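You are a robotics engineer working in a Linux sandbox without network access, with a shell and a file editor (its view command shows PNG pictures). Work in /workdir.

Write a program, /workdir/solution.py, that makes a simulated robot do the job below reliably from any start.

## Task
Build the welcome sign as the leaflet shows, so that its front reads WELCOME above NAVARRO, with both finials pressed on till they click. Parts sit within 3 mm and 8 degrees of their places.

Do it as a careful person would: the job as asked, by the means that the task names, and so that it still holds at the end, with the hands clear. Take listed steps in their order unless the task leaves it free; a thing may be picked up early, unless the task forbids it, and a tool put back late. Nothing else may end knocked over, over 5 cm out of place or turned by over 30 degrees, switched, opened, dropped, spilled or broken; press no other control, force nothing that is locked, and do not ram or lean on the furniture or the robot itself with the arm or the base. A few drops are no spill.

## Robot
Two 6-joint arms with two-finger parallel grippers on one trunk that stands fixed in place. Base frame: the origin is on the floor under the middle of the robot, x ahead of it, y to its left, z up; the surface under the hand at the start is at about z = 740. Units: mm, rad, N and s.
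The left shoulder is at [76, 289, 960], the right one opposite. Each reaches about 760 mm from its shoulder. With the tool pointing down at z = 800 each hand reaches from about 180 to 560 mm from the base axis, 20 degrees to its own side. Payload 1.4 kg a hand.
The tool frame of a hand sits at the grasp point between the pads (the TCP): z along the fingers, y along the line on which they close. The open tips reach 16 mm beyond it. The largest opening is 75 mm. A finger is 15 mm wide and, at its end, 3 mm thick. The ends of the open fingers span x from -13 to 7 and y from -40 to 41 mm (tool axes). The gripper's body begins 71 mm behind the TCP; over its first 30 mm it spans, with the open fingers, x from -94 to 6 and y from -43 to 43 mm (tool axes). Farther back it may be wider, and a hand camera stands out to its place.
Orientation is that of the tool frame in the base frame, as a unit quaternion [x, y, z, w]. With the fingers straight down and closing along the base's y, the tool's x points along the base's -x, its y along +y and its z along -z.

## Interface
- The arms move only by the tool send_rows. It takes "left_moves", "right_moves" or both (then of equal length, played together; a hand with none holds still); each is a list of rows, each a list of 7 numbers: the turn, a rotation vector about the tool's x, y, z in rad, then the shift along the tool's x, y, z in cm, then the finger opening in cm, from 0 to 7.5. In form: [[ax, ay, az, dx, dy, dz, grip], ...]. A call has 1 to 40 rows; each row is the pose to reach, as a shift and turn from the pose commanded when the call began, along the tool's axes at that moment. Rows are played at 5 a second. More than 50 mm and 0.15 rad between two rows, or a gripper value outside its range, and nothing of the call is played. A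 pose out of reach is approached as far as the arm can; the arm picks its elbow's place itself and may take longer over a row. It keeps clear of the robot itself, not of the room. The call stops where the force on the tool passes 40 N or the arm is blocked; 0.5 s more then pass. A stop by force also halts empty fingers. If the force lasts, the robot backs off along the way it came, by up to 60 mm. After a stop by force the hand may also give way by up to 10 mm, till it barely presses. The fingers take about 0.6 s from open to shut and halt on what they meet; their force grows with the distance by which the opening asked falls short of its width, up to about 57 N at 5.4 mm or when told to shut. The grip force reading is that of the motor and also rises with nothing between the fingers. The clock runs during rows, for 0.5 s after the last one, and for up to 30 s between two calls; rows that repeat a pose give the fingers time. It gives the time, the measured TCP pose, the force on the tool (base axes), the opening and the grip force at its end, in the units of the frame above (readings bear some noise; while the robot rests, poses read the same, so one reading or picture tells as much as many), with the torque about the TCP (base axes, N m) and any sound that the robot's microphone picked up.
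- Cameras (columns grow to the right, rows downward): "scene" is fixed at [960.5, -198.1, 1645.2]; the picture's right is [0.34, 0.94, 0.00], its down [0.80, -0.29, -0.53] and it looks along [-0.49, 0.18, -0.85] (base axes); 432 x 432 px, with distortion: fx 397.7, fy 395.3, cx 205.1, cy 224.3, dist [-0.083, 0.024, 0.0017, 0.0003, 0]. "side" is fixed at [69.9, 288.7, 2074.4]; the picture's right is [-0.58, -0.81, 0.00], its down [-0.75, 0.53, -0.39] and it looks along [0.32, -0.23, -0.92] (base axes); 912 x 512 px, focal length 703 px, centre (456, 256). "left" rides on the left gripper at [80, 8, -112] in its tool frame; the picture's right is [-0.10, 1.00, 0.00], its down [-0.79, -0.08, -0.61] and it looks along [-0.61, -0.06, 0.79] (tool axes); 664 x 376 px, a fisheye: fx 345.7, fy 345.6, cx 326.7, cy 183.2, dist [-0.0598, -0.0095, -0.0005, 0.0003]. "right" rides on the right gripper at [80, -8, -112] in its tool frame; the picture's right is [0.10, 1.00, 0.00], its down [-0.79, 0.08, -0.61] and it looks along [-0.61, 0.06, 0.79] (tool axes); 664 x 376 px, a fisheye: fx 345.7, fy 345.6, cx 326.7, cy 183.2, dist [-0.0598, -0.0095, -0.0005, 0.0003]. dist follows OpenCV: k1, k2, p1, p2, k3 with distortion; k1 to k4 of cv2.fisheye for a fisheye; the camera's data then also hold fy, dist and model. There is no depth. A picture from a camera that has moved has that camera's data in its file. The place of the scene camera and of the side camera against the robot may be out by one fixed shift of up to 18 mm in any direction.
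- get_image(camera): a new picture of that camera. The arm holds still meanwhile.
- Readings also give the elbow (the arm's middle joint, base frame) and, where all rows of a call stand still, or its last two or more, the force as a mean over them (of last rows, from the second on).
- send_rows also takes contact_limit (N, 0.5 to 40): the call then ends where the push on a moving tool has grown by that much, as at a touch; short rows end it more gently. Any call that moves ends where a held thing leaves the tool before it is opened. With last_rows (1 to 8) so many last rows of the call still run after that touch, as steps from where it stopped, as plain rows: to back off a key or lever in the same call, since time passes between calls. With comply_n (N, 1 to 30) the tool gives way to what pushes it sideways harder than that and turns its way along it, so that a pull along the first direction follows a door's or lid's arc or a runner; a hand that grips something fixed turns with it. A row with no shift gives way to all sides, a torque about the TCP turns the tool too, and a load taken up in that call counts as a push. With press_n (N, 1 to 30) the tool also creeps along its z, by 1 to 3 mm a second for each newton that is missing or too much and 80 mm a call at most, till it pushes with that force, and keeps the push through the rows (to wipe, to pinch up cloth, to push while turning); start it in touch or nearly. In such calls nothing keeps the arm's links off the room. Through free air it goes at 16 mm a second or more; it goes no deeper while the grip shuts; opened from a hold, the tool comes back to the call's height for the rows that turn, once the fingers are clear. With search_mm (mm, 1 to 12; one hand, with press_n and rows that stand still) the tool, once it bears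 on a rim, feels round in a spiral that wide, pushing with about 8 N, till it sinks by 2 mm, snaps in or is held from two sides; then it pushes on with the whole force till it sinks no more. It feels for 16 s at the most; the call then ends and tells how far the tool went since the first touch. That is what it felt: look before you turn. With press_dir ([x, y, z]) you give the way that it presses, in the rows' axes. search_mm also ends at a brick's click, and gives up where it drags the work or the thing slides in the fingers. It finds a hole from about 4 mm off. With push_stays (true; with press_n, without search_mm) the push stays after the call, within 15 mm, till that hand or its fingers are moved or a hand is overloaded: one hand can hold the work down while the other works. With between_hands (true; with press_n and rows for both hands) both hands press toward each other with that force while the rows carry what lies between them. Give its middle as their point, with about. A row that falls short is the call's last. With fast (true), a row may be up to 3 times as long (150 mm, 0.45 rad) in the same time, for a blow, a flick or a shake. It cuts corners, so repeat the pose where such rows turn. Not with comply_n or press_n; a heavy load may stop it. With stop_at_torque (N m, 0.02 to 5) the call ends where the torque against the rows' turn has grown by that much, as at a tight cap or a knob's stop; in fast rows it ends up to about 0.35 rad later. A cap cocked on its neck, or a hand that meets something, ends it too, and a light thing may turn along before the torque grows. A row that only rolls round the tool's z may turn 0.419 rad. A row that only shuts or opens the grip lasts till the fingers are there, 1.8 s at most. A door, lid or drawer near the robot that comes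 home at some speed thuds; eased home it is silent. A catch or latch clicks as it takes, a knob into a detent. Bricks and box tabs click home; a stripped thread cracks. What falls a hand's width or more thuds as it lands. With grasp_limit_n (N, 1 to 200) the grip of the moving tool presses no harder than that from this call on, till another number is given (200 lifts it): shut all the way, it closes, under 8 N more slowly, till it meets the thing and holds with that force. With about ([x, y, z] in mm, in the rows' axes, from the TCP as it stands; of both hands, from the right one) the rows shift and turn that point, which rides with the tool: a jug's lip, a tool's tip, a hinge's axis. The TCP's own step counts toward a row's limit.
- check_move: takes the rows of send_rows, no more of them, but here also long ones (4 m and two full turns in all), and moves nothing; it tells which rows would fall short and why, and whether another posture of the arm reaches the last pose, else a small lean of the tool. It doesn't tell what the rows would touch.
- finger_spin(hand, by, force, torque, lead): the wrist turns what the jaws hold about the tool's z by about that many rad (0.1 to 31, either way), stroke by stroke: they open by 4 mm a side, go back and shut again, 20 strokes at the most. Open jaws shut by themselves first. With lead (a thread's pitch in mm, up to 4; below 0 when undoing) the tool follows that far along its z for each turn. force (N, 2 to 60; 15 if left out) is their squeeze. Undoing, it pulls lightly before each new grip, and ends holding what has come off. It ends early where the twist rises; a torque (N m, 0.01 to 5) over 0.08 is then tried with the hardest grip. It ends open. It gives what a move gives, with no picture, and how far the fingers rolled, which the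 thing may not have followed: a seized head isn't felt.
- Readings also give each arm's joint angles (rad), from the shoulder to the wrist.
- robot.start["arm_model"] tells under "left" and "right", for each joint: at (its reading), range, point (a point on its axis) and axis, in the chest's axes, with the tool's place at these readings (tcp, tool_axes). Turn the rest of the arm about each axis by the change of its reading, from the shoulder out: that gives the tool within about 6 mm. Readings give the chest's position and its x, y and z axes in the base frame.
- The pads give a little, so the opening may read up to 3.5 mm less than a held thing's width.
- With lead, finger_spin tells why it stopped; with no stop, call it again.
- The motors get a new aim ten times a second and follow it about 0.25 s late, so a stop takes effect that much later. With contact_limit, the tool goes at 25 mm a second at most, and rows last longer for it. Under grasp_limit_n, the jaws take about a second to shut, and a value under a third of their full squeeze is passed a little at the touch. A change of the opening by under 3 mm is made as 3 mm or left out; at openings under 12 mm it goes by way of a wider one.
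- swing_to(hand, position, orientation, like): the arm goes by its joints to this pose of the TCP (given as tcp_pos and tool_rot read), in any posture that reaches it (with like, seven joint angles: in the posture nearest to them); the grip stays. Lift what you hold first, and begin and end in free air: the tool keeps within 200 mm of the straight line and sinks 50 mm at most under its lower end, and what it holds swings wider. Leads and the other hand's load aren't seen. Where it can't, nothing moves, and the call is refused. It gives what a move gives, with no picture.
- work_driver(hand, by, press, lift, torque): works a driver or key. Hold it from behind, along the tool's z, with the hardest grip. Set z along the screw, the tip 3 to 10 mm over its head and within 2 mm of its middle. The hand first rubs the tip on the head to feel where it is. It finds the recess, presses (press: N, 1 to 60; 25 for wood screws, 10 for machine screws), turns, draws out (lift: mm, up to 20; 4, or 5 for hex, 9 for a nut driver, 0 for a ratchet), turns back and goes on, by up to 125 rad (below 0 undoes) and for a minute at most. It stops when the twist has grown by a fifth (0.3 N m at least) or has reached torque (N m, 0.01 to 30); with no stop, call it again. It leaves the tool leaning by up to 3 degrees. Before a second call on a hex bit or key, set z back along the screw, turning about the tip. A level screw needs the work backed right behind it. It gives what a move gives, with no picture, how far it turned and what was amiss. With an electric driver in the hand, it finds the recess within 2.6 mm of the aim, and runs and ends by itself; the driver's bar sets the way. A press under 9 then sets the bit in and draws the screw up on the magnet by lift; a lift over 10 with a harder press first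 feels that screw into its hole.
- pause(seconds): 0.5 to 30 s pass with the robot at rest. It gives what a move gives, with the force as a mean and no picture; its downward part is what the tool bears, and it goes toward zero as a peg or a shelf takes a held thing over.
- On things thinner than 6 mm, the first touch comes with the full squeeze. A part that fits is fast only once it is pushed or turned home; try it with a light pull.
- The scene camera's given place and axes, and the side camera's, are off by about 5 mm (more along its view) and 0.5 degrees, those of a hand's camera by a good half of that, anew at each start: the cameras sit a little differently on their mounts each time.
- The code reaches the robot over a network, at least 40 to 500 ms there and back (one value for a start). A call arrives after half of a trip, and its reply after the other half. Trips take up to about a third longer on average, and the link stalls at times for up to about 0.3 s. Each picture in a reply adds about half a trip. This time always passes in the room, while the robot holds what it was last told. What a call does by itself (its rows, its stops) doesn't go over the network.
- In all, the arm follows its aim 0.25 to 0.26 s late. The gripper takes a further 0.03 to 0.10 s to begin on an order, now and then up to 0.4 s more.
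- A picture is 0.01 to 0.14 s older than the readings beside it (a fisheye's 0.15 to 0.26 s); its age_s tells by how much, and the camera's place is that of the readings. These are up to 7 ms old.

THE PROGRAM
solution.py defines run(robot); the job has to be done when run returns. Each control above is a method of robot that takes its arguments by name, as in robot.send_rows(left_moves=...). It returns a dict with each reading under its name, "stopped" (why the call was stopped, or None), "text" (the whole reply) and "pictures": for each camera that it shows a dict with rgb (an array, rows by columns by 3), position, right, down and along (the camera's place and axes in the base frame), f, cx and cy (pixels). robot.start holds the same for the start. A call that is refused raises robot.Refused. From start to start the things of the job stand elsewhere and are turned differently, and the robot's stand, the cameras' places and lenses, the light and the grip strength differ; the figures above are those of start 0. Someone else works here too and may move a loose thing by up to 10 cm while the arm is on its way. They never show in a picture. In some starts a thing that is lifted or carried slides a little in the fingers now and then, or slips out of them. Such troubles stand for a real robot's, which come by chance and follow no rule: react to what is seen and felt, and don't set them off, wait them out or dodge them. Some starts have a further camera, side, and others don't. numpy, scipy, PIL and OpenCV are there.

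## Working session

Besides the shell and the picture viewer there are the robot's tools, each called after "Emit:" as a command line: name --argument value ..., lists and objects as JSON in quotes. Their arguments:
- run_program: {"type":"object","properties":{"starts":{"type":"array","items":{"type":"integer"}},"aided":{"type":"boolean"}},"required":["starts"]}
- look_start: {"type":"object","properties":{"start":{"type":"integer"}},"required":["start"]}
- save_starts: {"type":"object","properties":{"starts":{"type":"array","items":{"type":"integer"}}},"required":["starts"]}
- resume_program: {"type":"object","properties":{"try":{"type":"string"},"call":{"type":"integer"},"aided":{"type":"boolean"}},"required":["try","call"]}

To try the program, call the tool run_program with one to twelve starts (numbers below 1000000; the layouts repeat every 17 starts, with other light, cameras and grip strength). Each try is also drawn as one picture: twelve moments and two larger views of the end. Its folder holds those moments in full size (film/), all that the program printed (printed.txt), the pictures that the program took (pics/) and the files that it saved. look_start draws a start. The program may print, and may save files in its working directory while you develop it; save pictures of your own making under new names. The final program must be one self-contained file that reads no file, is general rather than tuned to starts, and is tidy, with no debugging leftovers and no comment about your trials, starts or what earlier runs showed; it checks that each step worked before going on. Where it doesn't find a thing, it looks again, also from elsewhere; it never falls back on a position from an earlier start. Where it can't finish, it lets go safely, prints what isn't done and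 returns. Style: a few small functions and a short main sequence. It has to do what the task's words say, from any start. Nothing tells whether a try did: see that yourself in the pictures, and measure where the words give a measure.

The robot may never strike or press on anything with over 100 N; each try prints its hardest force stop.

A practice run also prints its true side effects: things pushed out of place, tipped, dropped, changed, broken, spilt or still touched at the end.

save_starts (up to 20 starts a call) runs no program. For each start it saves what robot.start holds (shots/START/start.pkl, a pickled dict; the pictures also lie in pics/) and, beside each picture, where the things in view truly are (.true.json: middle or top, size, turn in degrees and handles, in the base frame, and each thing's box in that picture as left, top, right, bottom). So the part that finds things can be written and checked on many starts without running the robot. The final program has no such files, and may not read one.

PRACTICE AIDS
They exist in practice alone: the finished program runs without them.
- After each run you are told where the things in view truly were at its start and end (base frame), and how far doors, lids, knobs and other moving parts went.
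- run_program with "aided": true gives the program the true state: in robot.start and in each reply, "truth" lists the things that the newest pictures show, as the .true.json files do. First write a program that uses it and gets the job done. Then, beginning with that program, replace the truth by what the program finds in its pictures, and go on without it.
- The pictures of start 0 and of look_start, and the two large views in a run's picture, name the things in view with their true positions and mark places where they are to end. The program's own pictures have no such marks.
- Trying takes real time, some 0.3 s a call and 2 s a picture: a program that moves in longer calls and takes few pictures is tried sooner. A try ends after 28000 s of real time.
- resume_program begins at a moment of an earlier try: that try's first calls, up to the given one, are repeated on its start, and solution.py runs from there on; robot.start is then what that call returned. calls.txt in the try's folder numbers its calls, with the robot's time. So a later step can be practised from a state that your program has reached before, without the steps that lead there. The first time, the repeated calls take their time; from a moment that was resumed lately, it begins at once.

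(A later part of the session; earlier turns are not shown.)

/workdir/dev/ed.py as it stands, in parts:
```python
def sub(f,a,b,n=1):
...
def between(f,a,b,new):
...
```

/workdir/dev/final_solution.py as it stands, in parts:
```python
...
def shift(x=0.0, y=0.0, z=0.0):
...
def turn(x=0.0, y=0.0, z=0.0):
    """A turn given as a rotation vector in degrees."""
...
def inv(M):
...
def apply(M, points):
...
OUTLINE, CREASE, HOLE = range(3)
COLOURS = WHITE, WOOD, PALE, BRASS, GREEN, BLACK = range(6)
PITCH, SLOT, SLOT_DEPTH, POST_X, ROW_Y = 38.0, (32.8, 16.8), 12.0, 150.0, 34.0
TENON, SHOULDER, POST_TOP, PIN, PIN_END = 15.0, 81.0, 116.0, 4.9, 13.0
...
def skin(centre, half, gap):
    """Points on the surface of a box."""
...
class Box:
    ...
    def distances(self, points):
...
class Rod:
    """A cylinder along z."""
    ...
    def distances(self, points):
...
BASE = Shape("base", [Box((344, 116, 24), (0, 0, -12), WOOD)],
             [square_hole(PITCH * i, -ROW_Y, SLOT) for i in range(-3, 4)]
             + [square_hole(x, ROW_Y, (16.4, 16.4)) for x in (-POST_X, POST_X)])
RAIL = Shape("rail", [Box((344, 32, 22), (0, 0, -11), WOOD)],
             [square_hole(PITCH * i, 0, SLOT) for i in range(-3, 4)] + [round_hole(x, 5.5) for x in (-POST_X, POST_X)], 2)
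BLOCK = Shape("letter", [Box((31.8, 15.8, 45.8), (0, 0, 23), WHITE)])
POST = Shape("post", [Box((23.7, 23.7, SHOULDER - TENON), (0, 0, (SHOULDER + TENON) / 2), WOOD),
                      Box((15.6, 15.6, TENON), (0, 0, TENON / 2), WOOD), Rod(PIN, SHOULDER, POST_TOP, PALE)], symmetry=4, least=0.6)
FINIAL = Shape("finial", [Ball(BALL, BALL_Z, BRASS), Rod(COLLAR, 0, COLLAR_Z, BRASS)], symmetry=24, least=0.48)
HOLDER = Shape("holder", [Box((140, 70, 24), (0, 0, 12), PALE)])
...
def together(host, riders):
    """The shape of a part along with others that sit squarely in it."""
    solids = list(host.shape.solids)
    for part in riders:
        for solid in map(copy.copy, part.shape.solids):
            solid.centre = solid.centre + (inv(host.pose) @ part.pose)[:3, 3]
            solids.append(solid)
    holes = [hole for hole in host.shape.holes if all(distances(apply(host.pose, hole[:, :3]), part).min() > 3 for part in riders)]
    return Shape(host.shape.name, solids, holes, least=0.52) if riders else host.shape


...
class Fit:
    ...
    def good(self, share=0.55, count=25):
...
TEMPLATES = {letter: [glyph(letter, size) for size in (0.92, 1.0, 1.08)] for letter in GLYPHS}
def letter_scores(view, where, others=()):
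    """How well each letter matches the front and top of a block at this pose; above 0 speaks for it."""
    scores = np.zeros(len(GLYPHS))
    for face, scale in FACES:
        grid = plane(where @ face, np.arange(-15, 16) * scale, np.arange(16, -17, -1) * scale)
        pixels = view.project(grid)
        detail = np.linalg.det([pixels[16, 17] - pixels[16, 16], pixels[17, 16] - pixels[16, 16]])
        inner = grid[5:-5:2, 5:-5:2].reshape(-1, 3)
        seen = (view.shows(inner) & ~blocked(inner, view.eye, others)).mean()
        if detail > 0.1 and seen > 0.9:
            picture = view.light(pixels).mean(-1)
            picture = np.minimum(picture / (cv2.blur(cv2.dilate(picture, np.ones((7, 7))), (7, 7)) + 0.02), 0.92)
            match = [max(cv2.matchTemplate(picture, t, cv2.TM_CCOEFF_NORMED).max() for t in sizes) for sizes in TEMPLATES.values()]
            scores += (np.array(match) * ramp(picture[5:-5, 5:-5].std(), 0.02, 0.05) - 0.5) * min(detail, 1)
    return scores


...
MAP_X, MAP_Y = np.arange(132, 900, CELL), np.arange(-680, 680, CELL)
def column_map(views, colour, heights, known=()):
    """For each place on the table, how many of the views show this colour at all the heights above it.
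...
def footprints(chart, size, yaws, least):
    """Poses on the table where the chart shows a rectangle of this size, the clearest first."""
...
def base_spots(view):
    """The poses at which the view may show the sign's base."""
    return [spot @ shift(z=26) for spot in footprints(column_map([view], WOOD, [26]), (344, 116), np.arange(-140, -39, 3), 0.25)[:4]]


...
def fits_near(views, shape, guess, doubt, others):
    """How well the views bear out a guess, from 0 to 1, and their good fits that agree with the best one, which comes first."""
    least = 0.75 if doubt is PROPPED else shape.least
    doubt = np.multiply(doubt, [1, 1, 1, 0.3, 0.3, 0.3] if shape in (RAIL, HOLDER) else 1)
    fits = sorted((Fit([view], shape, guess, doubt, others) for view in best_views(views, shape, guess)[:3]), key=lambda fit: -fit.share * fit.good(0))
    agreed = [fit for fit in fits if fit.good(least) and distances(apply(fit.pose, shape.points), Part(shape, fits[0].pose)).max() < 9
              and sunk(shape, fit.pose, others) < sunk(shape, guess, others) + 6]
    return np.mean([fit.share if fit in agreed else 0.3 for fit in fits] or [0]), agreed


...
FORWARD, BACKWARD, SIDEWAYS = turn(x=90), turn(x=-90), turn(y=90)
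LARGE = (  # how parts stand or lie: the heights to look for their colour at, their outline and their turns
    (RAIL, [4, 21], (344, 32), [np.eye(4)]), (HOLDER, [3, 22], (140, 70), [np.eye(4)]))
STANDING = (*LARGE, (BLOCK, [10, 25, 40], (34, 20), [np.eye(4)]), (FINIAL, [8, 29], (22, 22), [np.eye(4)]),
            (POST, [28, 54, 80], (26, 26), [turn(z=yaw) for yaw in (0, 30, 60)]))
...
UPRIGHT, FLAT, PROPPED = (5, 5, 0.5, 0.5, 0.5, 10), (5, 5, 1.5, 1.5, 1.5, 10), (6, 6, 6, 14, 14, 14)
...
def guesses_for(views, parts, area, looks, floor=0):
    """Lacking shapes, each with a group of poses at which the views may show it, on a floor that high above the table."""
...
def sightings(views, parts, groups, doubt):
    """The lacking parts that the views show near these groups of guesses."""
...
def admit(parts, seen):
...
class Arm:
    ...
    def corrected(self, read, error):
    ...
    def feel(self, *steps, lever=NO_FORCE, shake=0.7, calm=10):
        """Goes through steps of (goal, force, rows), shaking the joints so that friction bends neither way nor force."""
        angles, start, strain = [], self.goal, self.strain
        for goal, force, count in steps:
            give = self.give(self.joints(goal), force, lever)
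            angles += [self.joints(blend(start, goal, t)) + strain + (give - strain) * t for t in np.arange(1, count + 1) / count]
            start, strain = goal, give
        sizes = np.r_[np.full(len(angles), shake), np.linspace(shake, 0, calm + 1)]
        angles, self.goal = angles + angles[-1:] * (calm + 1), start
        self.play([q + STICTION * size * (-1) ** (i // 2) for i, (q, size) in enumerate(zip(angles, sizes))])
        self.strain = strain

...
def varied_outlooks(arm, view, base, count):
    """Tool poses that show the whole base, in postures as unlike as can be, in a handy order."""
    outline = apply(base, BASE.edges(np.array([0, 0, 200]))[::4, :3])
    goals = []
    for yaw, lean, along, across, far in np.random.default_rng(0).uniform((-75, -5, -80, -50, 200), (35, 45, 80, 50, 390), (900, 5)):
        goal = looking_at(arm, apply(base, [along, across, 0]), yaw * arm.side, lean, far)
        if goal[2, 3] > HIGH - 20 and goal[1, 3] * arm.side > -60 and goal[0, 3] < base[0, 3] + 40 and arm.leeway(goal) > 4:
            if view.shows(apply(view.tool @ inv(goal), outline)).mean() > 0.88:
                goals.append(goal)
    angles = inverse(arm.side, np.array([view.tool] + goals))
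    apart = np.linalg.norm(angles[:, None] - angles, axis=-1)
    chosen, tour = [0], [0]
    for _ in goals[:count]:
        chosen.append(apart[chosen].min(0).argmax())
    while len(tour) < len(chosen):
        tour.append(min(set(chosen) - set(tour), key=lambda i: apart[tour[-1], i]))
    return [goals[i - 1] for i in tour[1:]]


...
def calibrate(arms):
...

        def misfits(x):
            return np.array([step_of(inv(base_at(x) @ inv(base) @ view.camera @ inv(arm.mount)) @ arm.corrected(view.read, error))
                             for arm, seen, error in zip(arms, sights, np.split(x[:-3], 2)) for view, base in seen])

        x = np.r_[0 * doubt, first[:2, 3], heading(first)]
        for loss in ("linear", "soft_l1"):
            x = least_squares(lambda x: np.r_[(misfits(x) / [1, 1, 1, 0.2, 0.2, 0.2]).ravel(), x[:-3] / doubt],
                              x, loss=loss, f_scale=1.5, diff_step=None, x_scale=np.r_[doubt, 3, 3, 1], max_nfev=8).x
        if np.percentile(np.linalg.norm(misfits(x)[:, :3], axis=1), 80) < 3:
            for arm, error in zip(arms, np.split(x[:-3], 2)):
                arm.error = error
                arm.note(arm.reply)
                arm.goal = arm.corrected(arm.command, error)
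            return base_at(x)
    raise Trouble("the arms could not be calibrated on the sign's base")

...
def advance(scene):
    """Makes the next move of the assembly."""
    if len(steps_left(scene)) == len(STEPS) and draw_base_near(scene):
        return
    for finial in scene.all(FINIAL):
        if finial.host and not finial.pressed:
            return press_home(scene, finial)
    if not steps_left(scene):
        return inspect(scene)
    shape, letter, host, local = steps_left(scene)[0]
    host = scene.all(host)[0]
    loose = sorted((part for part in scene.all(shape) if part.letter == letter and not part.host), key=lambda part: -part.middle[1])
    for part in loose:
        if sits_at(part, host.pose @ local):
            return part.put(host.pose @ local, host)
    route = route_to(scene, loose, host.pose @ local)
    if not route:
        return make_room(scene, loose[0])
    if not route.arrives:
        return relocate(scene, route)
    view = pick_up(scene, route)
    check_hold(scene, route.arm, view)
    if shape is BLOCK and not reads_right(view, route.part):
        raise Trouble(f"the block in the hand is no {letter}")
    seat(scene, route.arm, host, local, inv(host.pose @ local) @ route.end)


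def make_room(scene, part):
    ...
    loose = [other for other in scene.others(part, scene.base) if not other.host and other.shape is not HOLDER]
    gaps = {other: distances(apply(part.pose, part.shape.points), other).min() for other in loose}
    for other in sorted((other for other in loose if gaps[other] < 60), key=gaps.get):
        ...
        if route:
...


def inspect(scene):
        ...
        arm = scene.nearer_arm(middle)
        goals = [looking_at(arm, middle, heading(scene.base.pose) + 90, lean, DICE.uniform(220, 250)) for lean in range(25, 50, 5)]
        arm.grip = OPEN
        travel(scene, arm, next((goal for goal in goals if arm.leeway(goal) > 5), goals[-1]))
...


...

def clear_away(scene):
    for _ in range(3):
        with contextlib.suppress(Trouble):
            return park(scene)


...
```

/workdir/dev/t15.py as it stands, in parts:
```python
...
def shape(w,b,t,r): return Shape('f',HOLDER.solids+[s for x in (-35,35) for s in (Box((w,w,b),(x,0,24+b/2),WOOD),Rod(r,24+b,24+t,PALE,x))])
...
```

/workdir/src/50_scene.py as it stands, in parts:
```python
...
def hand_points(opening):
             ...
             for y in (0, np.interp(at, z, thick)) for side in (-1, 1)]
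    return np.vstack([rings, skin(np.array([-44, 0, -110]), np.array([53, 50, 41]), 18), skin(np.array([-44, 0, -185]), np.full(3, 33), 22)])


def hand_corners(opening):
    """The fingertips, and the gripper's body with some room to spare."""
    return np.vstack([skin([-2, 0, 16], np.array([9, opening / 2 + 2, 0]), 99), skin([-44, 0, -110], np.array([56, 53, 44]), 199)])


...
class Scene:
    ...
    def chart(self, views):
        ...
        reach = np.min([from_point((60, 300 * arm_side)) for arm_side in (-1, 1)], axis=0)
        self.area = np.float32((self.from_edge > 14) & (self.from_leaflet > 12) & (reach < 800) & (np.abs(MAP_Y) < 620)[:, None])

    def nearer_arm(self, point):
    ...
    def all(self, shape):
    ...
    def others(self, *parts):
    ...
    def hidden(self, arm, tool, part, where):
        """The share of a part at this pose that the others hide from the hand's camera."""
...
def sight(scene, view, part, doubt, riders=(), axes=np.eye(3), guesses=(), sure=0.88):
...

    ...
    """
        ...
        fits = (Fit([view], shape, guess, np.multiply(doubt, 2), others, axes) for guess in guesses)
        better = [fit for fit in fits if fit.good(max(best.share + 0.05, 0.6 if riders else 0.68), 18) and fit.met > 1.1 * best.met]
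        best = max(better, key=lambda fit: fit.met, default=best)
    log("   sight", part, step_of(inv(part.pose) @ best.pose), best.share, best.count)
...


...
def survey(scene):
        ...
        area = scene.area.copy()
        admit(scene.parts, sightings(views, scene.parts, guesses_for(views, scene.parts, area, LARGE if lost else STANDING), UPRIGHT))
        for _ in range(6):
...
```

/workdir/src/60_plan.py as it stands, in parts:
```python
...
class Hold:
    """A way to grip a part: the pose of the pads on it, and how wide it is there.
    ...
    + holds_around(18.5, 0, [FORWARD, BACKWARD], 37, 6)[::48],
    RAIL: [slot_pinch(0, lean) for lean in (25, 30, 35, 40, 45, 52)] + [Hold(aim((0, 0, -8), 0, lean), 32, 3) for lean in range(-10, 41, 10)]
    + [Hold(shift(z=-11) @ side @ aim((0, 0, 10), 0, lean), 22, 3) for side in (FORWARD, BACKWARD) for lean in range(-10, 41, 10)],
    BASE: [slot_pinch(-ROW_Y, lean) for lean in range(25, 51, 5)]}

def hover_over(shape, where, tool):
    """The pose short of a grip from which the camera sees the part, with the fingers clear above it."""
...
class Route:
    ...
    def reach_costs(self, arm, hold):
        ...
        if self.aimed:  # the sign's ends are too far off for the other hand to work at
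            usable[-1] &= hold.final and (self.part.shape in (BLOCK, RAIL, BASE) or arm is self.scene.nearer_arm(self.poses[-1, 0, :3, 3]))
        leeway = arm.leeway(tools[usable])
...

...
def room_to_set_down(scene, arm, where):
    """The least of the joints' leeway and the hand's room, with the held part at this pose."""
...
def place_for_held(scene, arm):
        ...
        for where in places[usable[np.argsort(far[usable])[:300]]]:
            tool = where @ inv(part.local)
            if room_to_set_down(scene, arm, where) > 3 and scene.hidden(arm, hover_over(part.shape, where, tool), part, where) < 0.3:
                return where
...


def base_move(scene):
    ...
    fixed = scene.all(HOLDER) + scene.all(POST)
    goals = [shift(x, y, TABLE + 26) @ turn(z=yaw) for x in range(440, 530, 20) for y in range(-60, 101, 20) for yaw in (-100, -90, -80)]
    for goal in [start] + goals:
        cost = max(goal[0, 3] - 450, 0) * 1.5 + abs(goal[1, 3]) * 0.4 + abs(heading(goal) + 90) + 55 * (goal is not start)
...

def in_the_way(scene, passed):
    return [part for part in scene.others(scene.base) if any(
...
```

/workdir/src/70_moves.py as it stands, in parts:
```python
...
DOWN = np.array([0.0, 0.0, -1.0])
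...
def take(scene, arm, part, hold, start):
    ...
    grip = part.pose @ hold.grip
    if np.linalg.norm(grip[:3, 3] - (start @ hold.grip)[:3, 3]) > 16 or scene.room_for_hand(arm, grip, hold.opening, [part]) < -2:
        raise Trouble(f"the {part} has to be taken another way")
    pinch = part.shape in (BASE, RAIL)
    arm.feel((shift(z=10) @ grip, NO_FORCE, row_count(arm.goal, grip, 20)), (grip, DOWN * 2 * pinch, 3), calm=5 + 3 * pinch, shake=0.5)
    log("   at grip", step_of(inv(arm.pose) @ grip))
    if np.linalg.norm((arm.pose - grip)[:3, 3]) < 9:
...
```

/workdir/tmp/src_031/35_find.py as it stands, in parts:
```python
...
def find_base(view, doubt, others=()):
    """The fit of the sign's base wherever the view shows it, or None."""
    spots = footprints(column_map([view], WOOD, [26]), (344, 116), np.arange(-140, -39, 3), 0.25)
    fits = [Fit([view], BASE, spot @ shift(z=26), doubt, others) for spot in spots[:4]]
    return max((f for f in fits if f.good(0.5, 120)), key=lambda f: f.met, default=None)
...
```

```bash
cd /workdir/dev; cp final_solution.py ../tmp/before_wrap.py; python3 - <<'E'
from ed import *
sub('20_parts.py','COLOURS = WHITE, WOOD','WHITE, WOOD')
sub('20_parts.py','''Box((15.6, 15.6, TENON), (0, 0, TENON / 2), WOOD), Rod(PIN, SHOULDER, POST_TOP, PALE)], symmetry=4, least=0.6)''',
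 '''Box((15.6, 15.6, TENON), (0, 0, TENON / 2), WOOD),
                      Rod(PIN, SHOULDER, POST_TOP, PALE)], symmetry=4, least=0.6)''')
sub('20_parts.py','''[hole for hole in host.shape.holes if all(distances''','''[hole for hole in host.shape.holes
             if all(distances''')
sub('33_read.py','''for t in sizes) for sizes in TEMPLATES.values()]''','''for t in sizes)
                     for sizes in TEMPLATES.values()]''')
sub('35_find.py','''    return [spot @ shift(z=26) for spot in footprints(column_map([view], WOOD, [26]), (344, 116), np.arange(-140, -39, 3), 0.25)[:4]]''',
'''    spots = footprints(column_map([view], WOOD, [26]), (344, 116), np.arange(-140, -39, 3), 0.25)
    return [spot @ shift(z=26) for spot in spots[:4]]''')
sub('35_find.py','''[:3]), key=lambda fit: -fit.share * fit.good(0))
    agreed = [fit for fit in fits if fit.good(least) and distances(''','''[:3]),
                  key=lambda fit: -fit.share * fit.good(0))
    agreed = [fit for fit in fits if fit.good(least)
              and distances(''')
sub('40_arm.py','''(give - strain) * t for t in''','''(give - strain) * t
                       for t in''')
sub('45_calibrate.py','''    goals = []
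    for yaw, lean, along, across, far in np.random.default_rng(0).uniform((-75, -5, -80, -50, 200), (35, 45, 80, 50, 390), (900, 5)):''',
'''    goals, dice = [], np.random.default_rng(0)
    for yaw, lean, along, across, far in dice.uniform((-75, -5, -80, -50, 200), (35, 45, 80, 50, 390), (900, 5)):''')
sub('45_calibrate.py','''@ inv(arm.mount)) @ arm.corrected(view.read, error))''','''@ inv(arm.mount))
                                     @ arm.corrected(view.read, error))''')
sub('45_calibrate.py',''' diff_step=None,''','')
sub('50_scene.py','''41]), 18), skin(''','''41]), 18),
                      skin(''')
sub('50_scene.py','''0]), 99), skin(''','''0]), 99),
                      skin(''')
sub('50_scene.py','''        self.area = np.float32((self.from_edge > 14) & (self.from_leaflet > 12) & (reach < 800) & (np.abs(MAP_Y) < 620)[:, None])''',
'''        in_reach = (reach < 800) & (np.abs(MAP_Y) < 620)[:, None]
        self.area = np.float32((self.from_edge > 14) & (self.from_leaflet > 12) & in_reach)''')
sub('50_scene.py','''[fit for fit in fits if fit.good(max(best.share''','''[fit for fit in fits
                  if fit.good(max(best.share''')
sub('50_scene.py','''        admit(scene.parts, sightings(views, scene.parts, guesses_for(views, scene.parts, area, LARGE if lost else STANDING), UPRIGHT))''',
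'''        groups = guesses_for(views, scene.parts, area, LARGE if lost else STANDING)
        admit(scene.parts, sightings(views, scene.parts, groups, UPRIGHT))''')
sub('60_plan.py','''45, 52)] + [Hold(''','''45, 52)]
    + [Hold(''')
sub('60_plan.py','''22, 3) for side in (FORWARD''','''22, 3)
       for side in (FORWARD''')
sub('60_plan.py','''            usable[-1] &= hold.final and (self.part.shape in (BLOCK, RAIL, BASE) or arm is self.scene.nearer_arm(self.poses[-1, 0, :3, 3]))''',
'''            near = self.part.shape in (BLOCK, RAIL, BASE) or arm is self.scene.nearer_arm(self.poses[-1, 0, :3, 3])
            usable[-1] &= hold.final and near''')
sub('60_plan.py','''            tool = where @ inv(part.local)
            if room_to_set_down(scene, arm, where) > 3 and scene.hidden(arm, hover_over(part.shape, where, tool), part, where) < 0.3:''',
'''            hover = hover_over(part.shape, where, where @ inv(part.local))
            if room_to_set_down(scene, arm, where) > 3 and scene.hidden(arm, hover, part, where) < 0.3:''')
sub('60_plan.py','''turn(z=yaw) for x in range(440''','''turn(z=yaw)
             for x in range(440''')
between('60_plan.py','def in_the_way',None,'''def gap(part, other):
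    return distances(apply(part.pose, part.shape.points), other).min()


def in_the_way(scene, passed):
    """The parts that the base would come too near in these poses."""
    return [part for part in scene.others(scene.base)
            if any(gap(part, ghost) < min(7, gap(part, scene.base) - 1) for ghost in passed)]
''')
sub('80_main.py','''    gaps = {other: distances(apply(part.pose, part.shape.points), other).min() for other in loose}''','''    gaps = {other: gap(part, other) for other in loose}''')
sub('70_moves.py','''    if np.linalg.norm(grip[:3, 3] - (start @ hold.grip)[:3, 3]) > 16 or scene''','''    if np.linalg.norm((grip - start @ hold.grip)[:3, 3]) > 16 or scene''')
sub('70_moves.py','''(grip, DOWN * 2 * pinch, 3), calm=''','''(grip, DOWN * 2 * pinch, 3),
             calm=''')
sub('80_main.py','''and not part.host), key=lambda part''','''and not part.host),
                   key=lambda part''')
sub('80_main.py','''DICE.uniform(220, 250)) for lean''','''DICE.uniform(220, 250))
                 for lean''')
sub('80_main.py','''def clear_away(scene):
''','''def clear_away(scene):
    """Leaves the hands empty and clear of the sign, however the job has ended."""
''')
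E
./build.sh; python3 unused.py; grep -n '\bgap\b' final_solution.py; diff <(python3 -c "import ast;print(ast.unparse(ast.parse(open('../tmp/before_wrap.py').read())))") <(python3 -c "import ast;print(ast.unparse(ast.parse(open('final_solution.py').read())))") | cut -c1-220; python3 t63.py
```

```text
def run
arg edges eye
128 2030
[(35, '__init__'), (33, 'calibrate'), (26, 'advance'), (25, 'survey'), (22, 'take'), (21, 'search'), (21, 'put_down'), (21, 'find_again'), (21, '__init__'), (20, 'play')]
162:def line(a, b, inward, kind, colour, gap=3.0):
165:    share = np.linspace(1.5 / length, 1 - 1.5 / length, int(np.clip(length / gap, 3, 45)))
174:def skin(centre, half, gap):
176:    grid = np.array(list(itertools.product(*(np.linspace(-1, 1, int(2 * h / gap) + 2) for h in half))))
1127:CAMERA_POINTS, CAMERA_CORNERS = (skin([0, 2, -9], np.array([20, 19, 16]), gap) for gap in (12, 99))
1595:def gap(part, other):
1602:            if any(gap(part, ghost) < min(7, gap(part, scene.base) - 1) for ghost in passed)]
1942:    gaps = {other: gap(part, other) for other in loose}
113c113
< COLOURS = WHITE, WOOD, PALE, BRASS, GREEN, BLACK = range(6)
---
> WHITE, WOOD, PALE, BRASS, GREEN, BLACK = range(6)
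591c591,592
<     return [spot @ shift(z=26) for spot in footprints(column_map([view], WOOD, [26]), (344, 116), np.arange(-140, -39, 3), 0.25)[:4]]
---
>     spots = footprints(column_map([view], WOOD, [26]), (344, 116), np.arange(-140, -39, 3), 0.25)
>     return [spot @ shift(z=26) for spot in spots[:4]]
868,869c869,870
<     goals = []
<     for yaw, lean, along, across, far in np.random.default_rng(0).uniform((-75, -5, -80, -50, 200), (35, 45, 80, 50, 390), (900, 5)):
---
>     goals, dice = ([], np.random.default_rng(0))
>     for yaw, lean, along, across, far in dice.uniform((-75, -5, -80, -50, 200), (35, 45, 80, 50, 390), (900, 5)):
925c926
<             x = least_squares(lambda x: np.r_[(misfits(x) / [1, 1, 1, 0.2, 0.2, 0.2]).ravel(), x[:-3] / doubt], x, loss=loss, f_scale=1.5, diff_step=None, x_scale=np.r_[doubt, 3, 3, 1], max_nfev=8).x
---
>             x = least_squares(lambda x: np.r_[(misfits(x) / [1, 1, 1, 0.2, 0.2, 0.2]).ravel(), x[:-3] / doubt], x, loss=loss, f_scale=1.5, x_scale=np.r_[doubt, 3, 3, 1], max_nfev=8).x
980c981,982
<         self.area = np.float32((self.from_edge > 14) & (self.from_leaflet > 12) & (reach < 800) & (np.abs(MAP_Y) < 620)[:, None])
---
>         in_reach = (reach < 800) & (np.abs(MAP_Y) < 620)[:, None]
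>         self.area = np.float32((self.from_edge > 14) & (self.from_leaflet > 12) & in_reach)
1172c1174,1175
<         admit(scene.parts, sightings(views, scene.parts, guesses_for(views, scene.parts, area, LARGE if lost else STANDING), UPRIGHT))
---
>         groups = guesses_for(views, scene.parts, area, LARGE if lost else STANDING)
>         admit(scene.parts, sightings(views, scene.parts, groups, UPRIGHT))
1275c1278,1279
<             usable[-1] &= hold.final and (self.part.shape in (BLOCK, RAIL, BASE) or arm is self.scene.nearer_arm(self.poses[-1, 0, :3, 3]))
---
>             near = self.part.shape in (BLOCK, RAIL, BASE) or arm is self.scene.nearer_arm(self.poses[-1, 0, :3, 3])
>             usable[-1] &= hold.final and near
1344,1345c1348,1349
<             tool = where @ inv(part.local)
<             if room_to_set_down(scene, arm, where) > 3 and scene.hidden(arm, hover_over(part.shape, where, tool), part, where) < 0.3:
---
>             hover = hover_over(part.shape, where, where @ inv(part.local))
>             if room_to_set_down(scene, arm, where) > 3 and scene.hidden(arm, hover, part, where) < 0.3:
1361a1366,1368
> def gap(part, other):
>     return distances(apply(part.pose, part.shape.points), other).min()
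> 
1363c1370,1371
<     return [part for part in scene.others(scene.base) if any((distances(apply(part.pose, part.shape.points), ghost).min() < min(7, distances(apply(part.pose, part.shape.points), scene.base).min() - 1) for ghost in pass
---
>     """The parts that the base would come too near in these poses."""
>     return [part for part in scene.others(scene.base) if any((gap(part, ghost) < min(7, gap(part, scene.base) - 1) for ghost in passed))]
1426c1434
<     if np.linalg.norm(grip[:3, 3] - (start @ hold.grip)[:3, 3]) > 16 or scene.room_for_hand(arm, grip, hold.opening, [part]) < -2:
---
>     if np.linalg.norm((grip - start @ hold.grip)[:3, 3]) > 16 or scene.room_for_hand(arm, grip, hold.opening, [part]) < -2:
1657c1665
<     gaps = {other: distances(apply(part.pose, part.shape.points), other).min() for other in loose}
---
>     gaps = {other: gap(part, other) for other in loose}
1719a1728
>     """Leaves the hands empty and clear of the sign, however the job has ended."""
040_start69 555 O 34.00476971028249 False right 45.45214786217869 0.0 2.6820034980773926
040_start66 504 M 33.80893178005731 False left 29.960259402757714 0.0 1.844630241394043
040_start69 474 O 14.940000001341105 True right 25.126659431388873 0.0 0.2266395092010498
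[ 587.8 -112.   739.9]/-59.5/0.0 0.08353543281555176
[350.3 -36.7 739.9]/-87.6/0.0 0.07011532783508301
[351.7 -39.1 739.9]/-39.2/0.0 0.07733774185180664
```

```bash
cd /workdir/dev; sed -i 's/\bgap(part/gap_between(part/g' ../src/60_plan.py ../src/80_main.py; ./build.sh; grep -n 'gap_between' final_solution.py; python3 unused.py; cp -r ../src ../tmp/src_042; cp final_solution.py ../solution.py; python3 -c "
import sys; sys.path.insert(0,'/workdir'); import solution; print('ok')"
```

```text
1595:def gap_between(part, other):
1602:            if any(gap_between(part, ghost) < min(7, gap_between(part, scene.base) - 1) for ghost in passed)]
1942:    gaps = {other: gap_between(part, other) for other in loose}
def run
arg edges eye
128 2030
[(35, '__init__'), (33, 'calibrate'), (26, 'advance'), (25, 'survey'), (22, 'take'), (21, 'search'), (21, 'put_down'), (21, 'find_again'), (21, '__init__'), (20, 'play')]
ok
```

Emit:
run_program --starts '[72,73,74,75,76,77,78,79,80]'

```text
start 72: the program ran to its end; ended at 1586 s after 628 calls; force stops 0; side effects: none; picture: runs/042_start72/film.png
truly, at the start (base frame, mm): sign base middle [425.0, -18.0, 753.0], turned -93.0 degrees; sign post middle [585.0, 338.0, 808.0], turned -86.0 degrees; sign post middle [590.0, 268.0, 808.0], turned -86.0 degrees; letter rail middle [297.0, -21.0, 751.0], turned -94.0 degrees; letter block middle [304.0, -343.0, 763.0], turned -89.0 degrees; letter block middle [485.0, 238.0, 763.0], turned -127.0 degrees; letter block middle [225.0, -257.0, 763.0], turned -74.0 degrees; letter block middle [380.0, 276.0, 763.0], turned -86.0 degrees; letter block middle [557.0, -255.0, 763.0], turned -88.0 degrees; letter block middle [440.0, 224.0, 763.0], turned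 -78.0 degrees; letter block middle [430.0, -245.0, 763.0], turned -109.0 degrees; letter block middle [426.0, 348.0, 763.0], turned -118.0 degrees; letter block middle [479.0, -278.0, 763.0], turned -80.0 degrees; letter block middle [271.0, 289.0, 763.0], turned -83.0 degrees; letter block middle [554.0, 184.0, 763.0], turned -67.0 degrees; letter block middle [445.0, -329.0, 763.0], turned -94.0 degrees
truly, at the end (base frame, mm): sign base middle [422.0, -19.0, 753.0], turned -93.0 degrees; sign post middle [463.0, 129.0, 808.0], turned -93.0 degrees; sign post middle [449.0, -170.0, 808.0], turned 87.0 degrees; letter rail middle [456.0, -20.0, 843.0], turned 87.0 degrees; letter block middle [462.0, 94.0, 865.0], turned -93.0 degrees; letter block middle [459.0, 56.0, 865.0], turned -93.0 degrees; letter block middle [458.0, 18.0, 865.0], turned -93.0 degrees; letter block middle [456.0, -20.0, 865.0], turned -93.0 degrees; letter block middle [383.0, -131.0, 777.0], turned -93.0 degrees; letter block middle [453.0, -95.0, 865.0], turned -93.0 degrees; letter block middle [451.0, -134.0, 865.0], turned -92.0 degrees; letter block middle [394.0, 97.0, 777.0], turned -94.0 degrees; letter block middle [388.0, -17.0, 777.0], turned -94.0 degrees; letter block middle [390.0, 21.0, 777.0], turned -93.0 degrees; letter block middle [392.0, 59.0, 777.0], turned -94.0 degrees; letter block middle [385.0, -93.0, 777.0], turned -93.0 degrees
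The sign is built.

start 73: the program ran to its end; ended at 1387 s after 579 calls; force stops 0; side effects: none; picture: runs/042_start73/film.png
truly, at the start (base frame, mm): sign base middle [559.0, 114.0, 753.0], turned -92.0 degrees; sign post middle [758.0, 407.0, 808.0], turned -61.0 degrees; sign post middle [792.0, 346.0, 808.0], turned -61.0 degrees; letter rail middle [418.0, 37.0, 751.0], turned -74.0 degrees; letter block middle [529.0, -286.0, 763.0], turned -56.0 degrees; letter block middle [611.0, 392.0, 763.0], turned -78.0 degrees; letter block middle [531.0, -341.0, 763.0], turned -105.0 degrees; letter block middle [469.0, 286.0, 763.0], turned -94.0 degrees; letter block middle [532.0, -153.0, 763.0], turned -78.0 degrees; letter block middle [663.0, 295.0, 763.0], turned -75.0 degrees; letter block middle [443.0, -182.0, 763.0], turned -103.0 degrees; letter block middle [452.0, 422.0, 763.0], turned -90.0 degrees; letter block middle [450.0, -237.0, 763.0], turned -76.0 degrees; letter block middle [480.0, 476.0, 763.0], turned -81.0 degrees; letter block middle [444.0, 363.0, 763.0], turned -85.0 degrees; letter block middle [654.0, -155.0, 763.0], turned -126.0 degrees
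truly, at the end (base frame, mm): sign base middle [453.0, 45.0, 753.0], turned -96.0 degrees; sign post middle [471.0, -108.0, 808.0], turned 174.0 degrees; sign post middle [502.0, 191.0, 808.0], turned -96.0 degrees; letter rail middle [487.0, 41.0, 843.0], turned -96.0 degrees; letter block middle [498.0, 155.0, 865.0], turned -96.0 degrees; letter block middle [494.0, 117.0, 865.0], turned -96.0 degrees; letter block middle [491.0, 79.0, 865.0], turned -96.0 degrees; letter block middle [487.0, 42.0, 865.0], turned -96.0 degrees; letter block middle [407.0, -65.0, 777.0], turned -96.0 degrees; letter block middle [479.0, -35.0, 865.0], turned -96.0 degrees; letter block middle [474.0, -72.0, 865.0], turned -96.0 degrees; letter block middle [431.0, 162.0, 777.0], turned -97.0 degrees; letter block middle [419.0, 49.0, 777.0], turned -98.0 degrees; letter block middle [423.0, 87.0, 777.0], turned -96.0 degrees; letter block middle [427.0, 124.0, 777.0], turned -96.0 degrees; letter block middle [412.0, -27.0, 777.0], turned -96.0 degrees
The sign is built.

start 74: the program ran to its end; ended at 1319 s after 575 calls; force stops 0; side effects: none; picture: runs/042_start74/film.png
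truly, at the start (base frame, mm): sign base middle [534.0, 100.0, 753.0], turned -80.0 degrees; sign post middle [706.0, 401.0, 808.0], turned -65.0 degrees; sign post middle [735.0, 338.0, 808.0], turned -65.0 degrees; letter rail middle [369.0, 12.0, 751.0], turned -95.0 degrees; letter block middle [606.0, -282.0, 763.0], turned -58.0 degrees; letter block middle [598.0, 350.0, 763.0], turned -59.0 degrees; letter block middle [476.0, -289.0, 763.0], turned -82.0 degrees; letter block middle [301.0, 385.0, 763.0], turned -101.0 degrees; letter block middle [482.0, -133.0, 763.0], turned -80.0 degrees; letter block middle [539.0, 326.0, 763.0], turned -53.0 degrees; letter block middle [565.0, -184.0, 763.0], turned -102.0 degrees; letter block middle [601.0, 458.0, 763.0], turned -124.0 degrees; letter block middle [432.0, -264.0, 763.0], turned -96.0 degrees; letter block middle [444.0, 486.0, 763.0], turned -63.0 degrees; letter block middle [510.0, 385.0, 763.0], turned -105.0 degrees; letter block middle [566.0, -116.0, 763.0], turned -120.0 degrees
truly, at the end (base frame, mm): sign base middle [450.0, 82.0, 753.0], turned -88.0 degrees; sign post middle [480.0, 233.0, 808.0], turned -88.0 degrees; sign post middle [488.0, -67.0, 808.0], turned -178.0 degrees; letter rail middle [484.0, 83.0, 843.0], turned -88.0 degrees; letter block middle [480.0, 197.0, 865.0], turned -88.0 degrees; letter block middle [481.0, 159.0, 865.0], turned -90.0 degrees; letter block middle [482.0, 121.0, 865.0], turned -89.0 degrees; letter block middle [484.0, 83.0, 865.0], turned -88.0 degrees; letter block middle [419.0, -33.0, 777.0], turned -87.0 degrees; letter block middle [486.0, 8.0, 865.0], turned -88.0 degrees; letter block middle [487.0, -31.0, 865.0], turned -88.0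 degrees; letter block middle [413.0, 195.0, 777.0], turned -90.0 degrees; letter block middle [416.0, 81.0, 777.0], turned -88.0 degrees; letter block middle [416.0, 119.0, 777.0], turned -88.0 degrees; letter block middle [414.0, 157.0, 777.0], turned -90.0 degrees; letter block middle [418.0, 5.0, 777.0], turned -89.0 degrees
The sign is built.

start 75: the program ran to its end; ended at 1423 s after 518 calls; force stops 0; side effects: none; picture: runs/042_start75/film.png
truly, at the start (base frame, mm): sign base middle [555.0, 49.0, 753.0], turned -107.0 degrees; sign post middle [593.0, 404.0, 808.0], turned -94.0 degrees; sign post middle [589.0, 334.0, 808.0], turned -94.0 degrees; letter rail middle [382.0, 17.0, 751.0], turned -88.0 degrees; letter block middle [480.0, -305.0, 763.0], turned -60.0 degrees; letter block middle [486.0, 386.0, 763.0], turned -100.0 degrees; letter block middle [454.0, -386.0, 763.0], turned -94.0 degrees; letter block middle [381.0, 317.0, 763.0], turned -67.0 degrees; letter block middle [558.0, -180.0, 763.0], turned -92.0 degrees; letter block middle [483.0, 267.0, 763.0], turned -97.0 degrees; letter block middle [402.0, -239.0, 763.0], turned -92.0 degrees; letter block middle [482.0, 476.0, 763.0], turned -93.0 degrees; letter block middle [562.0, -304.0, 763.0], turned -76.0 degrees; letter block middle [435.0, 385.0, 763.0], turned -122.0 degrees; letter block middle [520.0, 291.0, 763.0], turned -94.0 degrees; letter block middle [468.0, -209.0, 763.0], turned -102.0 degrees
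truly, at the end (base frame, mm): sign base middle [443.0, 12.0, 753.0], turned -87.0 degrees; sign post middle [470.0, 163.0, 808.0], turned -87.0 degrees; sign post middle [484.0, -137.0, 808.0], turned -177.0 degrees; letter rail middle [477.0, 14.0, 843.0], turned -87.0 degrees; letter block middle [472.0, 127.0, 865.0], turned -87.0 degrees; letter block middle [473.0, 90.0, 865.0], turned -88.0 degrees; letter block middle [475.0, 52.0, 865.0], turned -88.0 degrees; letter block middle [477.0, 14.0, 865.0], turned -88.0 degrees; letter block middle [414.0, -104.0, 777.0], turned -86.0 degrees; letter block middle [481.0, -62.0, 865.0], turned -87.0 degrees; letter block middle [482.0, -100.0, 865.0], turned -87.0 degrees; letter block middle [404.0, 125.0, 777.0], turned -89.0 degrees; letter block middle [409.0, 11.0, 777.0], turned -89.0 degrees; letter block middle [408.0, 49.0, 777.0], turned -87.0 degrees; letter block middle [405.0, 87.0, 777.0], turned -88.0 degrees; letter block middle [413.0, -65.0, 777.0], turned -87.0 degrees
The sign is built.

start 76: the program ran to its end; ended at 1321 s after 564 calls; force stops 0; side effects: none; picture: runs/042_start76/film.png
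truly, at the start (base frame, mm): sign base middle [602.0, 49.0, 753.0], turned -80.0 degrees; sign post middle [642.0, 396.0, 808.0], turned -94.0 degrees; sign post middle [638.0, 326.0, 808.0], turned -94.0 degrees; letter rail middle [446.0, 10.0, 751.0], turned -100.0 degrees; letter block middle [571.0, -325.0, 763.0], turned -126.0 degrees; letter block middle [548.0, 403.0, 763.0], turned -79.0 degrees; letter block middle [406.0, -228.0, 763.0], turned -62.0 degrees; letter block middle [489.0, 360.0, 763.0], turned -107.0 degrees; letter block middle [553.0, -198.0, 763.0], turned -122.0 degrees; letter block middle [532.0, 266.0, 763.0], turned -79.0 degrees; letter block middle [485.0, -226.0, 763.0], turned -126.0 degrees; letter block middle [438.0, 464.0, 763.0], turned -59.0 degrees; letter block middle [476.0, -301.0, 763.0], turned -78.0 degrees; letter block middle [434.0, 331.0, 763.0], turned -64.0 degrees; letter block middle [552.0, 342.0, 763.0], turned -92.0 degrees; letter block middle [615.0, -184.0, 763.0], turned -80.0 degrees
truly, at the end (base frame, mm): sign base middle [452.0, 9.0, 753.0], turned -88.0 degrees; sign post middle [482.0, 159.0, 808.0], turned -88.0 degrees; sign post middle [490.0, -141.0, 808.0], turned -178.0 degrees; letter rail middle [486.0, 10.0, 843.0], turned -88.0 degrees; letter block middle [483.0, 123.0, 865.0], turned -88.0 degrees; letter block middle [484.0, 85.0, 865.0], turned -88.0 degrees; letter block middle [485.0, 48.0, 865.0], turned -90.0 degrees; letter block middle [486.0, 10.0, 865.0], turned -88.0 degrees; letter block middle [421.0, -107.0, 777.0], turned -88.0 degrees; letter block middle [488.0, -66.0, 865.0], turned -88.0 degrees; letter block middle [489.0, -105.0, 865.0], turned -88.0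 degrees; letter block middle [415.0, 122.0, 777.0], turned -90.0 degrees; letter block middle [418.0, 8.0, 777.0], turned -89.0 degrees; letter block middle [418.0, 46.0, 777.0], turned -88.0 degrees; letter block middle [416.0, 84.0, 777.0], turned -90.0 degrees; letter block middle [421.0, -68.0, 777.0], turned -88.0 degrees
The sign is built.

start 77: the program ran to its end; ended at 1427 s after 521 calls; force stops 0; side effects: none; picture: runs/042_start77/film.png
truly, at the start (base frame, mm): sign base middle [567.0, 38.0, 753.0], turned -74.0 degrees; sign post middle [617.0, 367.0, 808.0], turned -97.0 degrees; sign post middle [608.0, 298.0, 808.0], turned -97.0 degrees; letter rail middle [367.0, 99.0, 751.0], turned -85.0 degrees; letter block middle [499.0, -323.0, 763.0], turned -124.0 degrees; letter block middle [477.0, 429.0, 763.0], turned -103.0 degrees; letter block middle [375.0, -282.0, 763.0], turned -105.0 degrees; letter block middle [358.0, 351.0, 763.0], turned -123.0 degrees; letter block middle [482.0, -203.0, 763.0], turned -111.0 degrees; letter block middle [495.0, 253.0, 763.0], turned -100.0 degrees; letter block middle [561.0, -199.0, 763.0], turned -112.0 degrees; letter block middle [541.0, 422.0, 763.0], turned -106.0 degrees; letter block middle [436.0, -329.0, 763.0], turned -112.0 degrees; letter block middle [419.0, 444.0, 763.0], turned -105.0 degrees; letter block middle [447.0, 371.0, 763.0], turned -121.0 degrees; letter block middle [410.0, -212.0, 763.0], turned -101.0 degrees
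truly, at the end (base frame, mm): sign base middle [479.0, 8.0, 753.0], turned -88.0 degrees; sign post middle [506.0, 159.0, 808.0], turned -88.0 degrees; sign post middle [518.0, -141.0, 808.0], turned 92.0 degrees; letter rail middle [512.0, 9.0, 843.0], turned -88.0 degrees; letter block middle [508.0, 124.0, 865.0], turned -88.0 degrees; letter block middle [509.0, 86.0, 865.0], turned -88.0 degrees; letter block middle [510.0, 48.0, 865.0], turned -88.0 degrees; letter block middle [512.0, 10.0, 865.0], turned -88.0 degrees; letter block middle [449.0, -108.0, 777.0], turned -87.0 degrees; letter block middle [515.0, -67.0, 865.0], turned -88.0 degrees; letter block middle [516.0, -105.0, 865.0], turned -88.0 degrees; letter block middle [440.0, 121.0, 777.0], turned -88.0 degrees; letter block middle [445.0, 7.0, 777.0], turned -89.0 degrees; letter block middle [444.0, 45.0, 777.0], turned -88.0 degrees; letter block middle [442.0, 83.0, 777.0], turned -88.0 degrees; letter block middle [447.0, -69.0, 777.0], turned -89.0 degrees
The sign is built.

start 78: the program ran to its end; ended at 1339 s after 572 calls; force stops 0; side effects: none; picture: runs/042_start78/film.png
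truly, at the start (base frame, mm): sign base middle [525.0, 108.0, 753.0], turned -99.0 degrees; sign post middle [614.0, 427.0, 808.0], turned -97.0 degrees; sign post middle [606.0, 357.0, 808.0], turned -97.0 degrees; letter rail middle [391.0, -3.0, 751.0], turned -92.0 degrees; letter block middle [569.0, -246.0, 763.0], turned -56.0 degrees; letter block middle [473.0, 453.0, 763.0], turned -88.0 degrees; letter block middle [469.0, -316.0, 763.0], turned -118.0 degrees; letter block middle [355.0, 366.0, 763.0], turned -116.0 degrees; letter block middle [618.0, -111.0, 763.0], turned -115.0 degrees; letter block middle [404.0, 262.0, 763.0], turned -123.0 degrees; letter block middle [553.0, -146.0, 763.0], turned -68.0 degrees; letter block middle [525.0, 509.0, 763.0], turned -108.0 degrees; letter block middle [492.0, -118.0, 763.0], turned -78.0 degrees; letter block middle [324.0, 435.0, 763.0], turned -62.0 degrees; letter block middle [522.0, 325.0, 763.0], turned -77.0 degrees; letter block middle [524.0, -249.0, 763.0], turned -110.0 degrees
truly, at the end (base frame, mm): sign base middle [444.0, 21.0, 753.0], turned -89.0 degrees; sign post middle [476.0, 172.0, 808.0], turned -179.0 degrees; sign post middle [480.0, -128.0, 808.0], turned -179.0 degrees; letter rail middle [477.0, 22.0, 843.0], turned -89.0 degrees; letter block middle [475.0, 136.0, 865.0], turned -89.0 degrees; letter block middle [476.0, 98.0, 865.0], turned -89.0 degrees; letter block middle [477.0, 60.0, 865.0], turned -90.0 degrees; letter block middle [478.0, 22.0, 865.0], turned -89.0 degrees; letter block middle [411.0, -93.0, 777.0], turned -89.0 degrees; letter block middle [479.0, -54.0, 865.0], turned -89.0 degrees; letter block middle [478.0, -92.0, 865.0], turned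 -89.0 degrees; letter block middle [409.0, 135.0, 777.0], turned -91.0 degrees; letter block middle [410.0, 21.0, 777.0], turned -91.0 degrees; letter block middle [410.0, 59.0, 777.0], turned -89.0 degrees; letter block middle [409.0, 97.0, 777.0], turned -91.0 degrees; letter block middle [411.0, -55.0, 777.0], turned -89.0 degrees
The sign is built.

start 79: the program ran to its end; ended at 1265 s after 534 calls; force stops 0; side effects: none; picture: runs/042_start79/film.png
truly, at the start (base frame, mm): sign base middle [474.0, -74.0, 753.0], turned -89.0 degrees; sign post middle [690.0, 257.0, 808.0], turned -101.0 degrees; sign post middle [676.0, 188.0, 808.0], turned -101.0 degrees; letter rail middle [331.0, -89.0, 751.0], turned -100.0 degrees; letter block middle [527.0, -355.0, 763.0], turned -67.0 degrees; letter block middle [347.0, 294.0, 763.0], turned -63.0 degrees; letter block middle [389.0, -457.0, 763.0], turned -109.0 degrees; letter block middle [396.0, 262.0, 763.0], turned -113.0 degrees; letter block middle [581.0, -193.0, 763.0], turned -110.0 degrees; letter block middle [571.0, 160.0, 763.0], turned -93.0 degrees; letter block middle [294.0, -297.0, 763.0], turned -68.0 degrees; letter block middle [475.0, 355.0, 763.0], turned -79.0 degrees; letter block middle [416.0, -403.0, 763.0], turned -119.0 degrees; letter block middle [353.0, 235.0, 763.0], turned -98.0 degrees; letter block middle [396.0, 133.0, 763.0], turned -117.0 degrees; letter block middle [430.0, -337.0, 763.0], turned -56.0 degrees
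truly, at the end (base frame, mm): sign base middle [471.0, -75.0, 753.0], turned -89.0 degrees; sign post middle [503.0, 75.0, 808.0], turned -89.0 degrees; sign post middle [506.0, -224.0, 808.0], turned -179.0 degrees; letter rail middle [504.0, -74.0, 843.0], turned -89.0 degrees; letter block middle [504.0, 40.0, 865.0], turned -89.0 degrees; letter block middle [504.0, 2.0, 865.0], turned -90.0 degrees; letter block middle [504.0, -36.0, 865.0], turned -89.0 degrees; letter block middle [504.0, -73.0, 865.0], turned -89.0 degrees; letter block middle [438.0, -190.0, 777.0], turned -89.0 degrees; letter block middle [506.0, -149.0, 865.0], turned -90.0 degrees; letter block middle [505.0, -188.0, 865.0], turned -90.0 degrees; letter block middle [436.0, 39.0, 777.0], turned -90.0 degrees; letter block middle [437.0, -75.0, 777.0], turned -91.0 degrees; letter block middle [437.0, -37.0, 777.0], turned -89.0 degrees; letter block middle [436.0, 1.0, 777.0], turned -90.0 degrees; letter block middle [438.0, -151.0, 777.0], turned -89.0 degrees
The sign is built.

start 80: the program ran to its end; ended at 1273 s after 556 calls; force stops 0; side effects: none; picture: runs/042_start80/film.png
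truly, at the start (base frame, mm): sign base middle [573.0, -14.0, 753.0], turned -74.0 degrees; sign post middle [623.0, 353.0, 808.0], turned -104.0 degrees; sign post middle [606.0, 285.0, 808.0], turned -104.0 degrees; letter rail middle [378.0, -53.0, 751.0], turned -101.0 degrees; letter block middle [644.0, -240.0, 763.0], turned -82.0 degrees; letter block middle [477.0, 372.0, 763.0], turned -81.0 degrees; letter block middle [563.0, -446.0, 763.0], turned -94.0 degrees; letter block middle [578.0, 205.0, 763.0], turned -72.0 degrees; letter block middle [496.0, -230.0, 763.0], turned -91.0 degrees; letter block middle [528.0, 199.0, 763.0], turned -89.0 degrees; letter block middle [443.0, -259.0, 763.0], turned -112.0 degrees; letter block middle [429.0, 326.0, 763.0], turned -90.0 degrees; letter block middle [431.0, -381.0, 763.0], turned -55.0 degrees; letter block middle [355.0, 336.0, 763.0], turned -69.0 degrees; letter block middle [419.0, 193.0, 763.0], turned -110.0 degrees; letter block middle [393.0, -262.0, 763.0], turned -124.0 degrees
truly, at the end (base frame, mm): sign base middle [446.0, -26.0, 753.0], turned -91.0 degrees; sign post middle [482.0, 124.0, 808.0], turned -1.0 degrees; sign post middle [479.0, -176.0, 808.0], turned 179.0 degrees; letter rail middle [480.0, -26.0, 843.0], turned -91.0 degrees; letter block middle [481.0, 88.0, 865.0], turned -91.0 degrees; letter block middle [481.0, 50.0, 865.0], turned -91.0 degrees; letter block middle [481.0, 12.0, 865.0], turned -91.0 degrees; letter block middle [480.0, -26.0, 865.0], turned -91.0 degrees; letter block middle [412.0, -139.0, 777.0], turned -90.0 degrees; letter block middle [480.0, -101.0, 865.0], turned -92.0 degrees; letter block middle [479.0, -140.0, 865.0], turned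 -91.0 degrees; letter block middle [414.0, 89.0, 777.0], turned -91.0 degrees; letter block middle [412.0, -25.0, 777.0], turned -92.0 degrees; letter block middle [413.0, 13.0, 777.0], turned -91.0 degrees; letter block middle [413.0, 51.0, 777.0], turned -91.0 degrees; letter block middle [412.0, -101.0, 777.0], turned -92.0 degrees
The sign is built.
```

```bash
cd /workdir/dev; cat ends.py; ls ../runs/042_start72 ../runs/042_start72/film; cat ../runs/042_start72/calls.txt | tail -5; python3 ends.py 042
```

```text
"last inspection view of each start of a run"
from harness import *
runs=sorted(d.split('/')[-1] for d in glob.glob(f'/workdir/runs/{sys.argv[1]}_start*'))
ims=[]
for r in runs:
    f=sorted(glob.glob(f'/workdir/runs/{r}/pics/*_left.png')+glob.glob(f'/workdir/runs/{r}/pics/*_right.png'),key=lambda f:int(f.split('/')[-1].split('_')[0]))[-1]
    ims.append(np.ascontiguousarray(cv2.imread(f)[::-1,::-1,::-1][60:,110:560]))
mont(ims,3,'/workdir/tmp/a.png',[r[4:] for r in runs])
../runs/042_start72:
calls.txt
film
film.png
pics
printed.txt
solution.py

../runs/042_start72/film:
00_0s.png
01_53s.png
02_88s.png
03_147s.png
04_238s.png
05_373s.png
06_517s.png
07_718s.png
08_900s.png
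09_1114s.png
10_1303s.png
11_1586s.png
624 1571.1 s get_image
625 1580.2 s send_rows
626 1581.2 s swing_to
627 1585.4 s send_rows
628 1586.4 s swing_to
```

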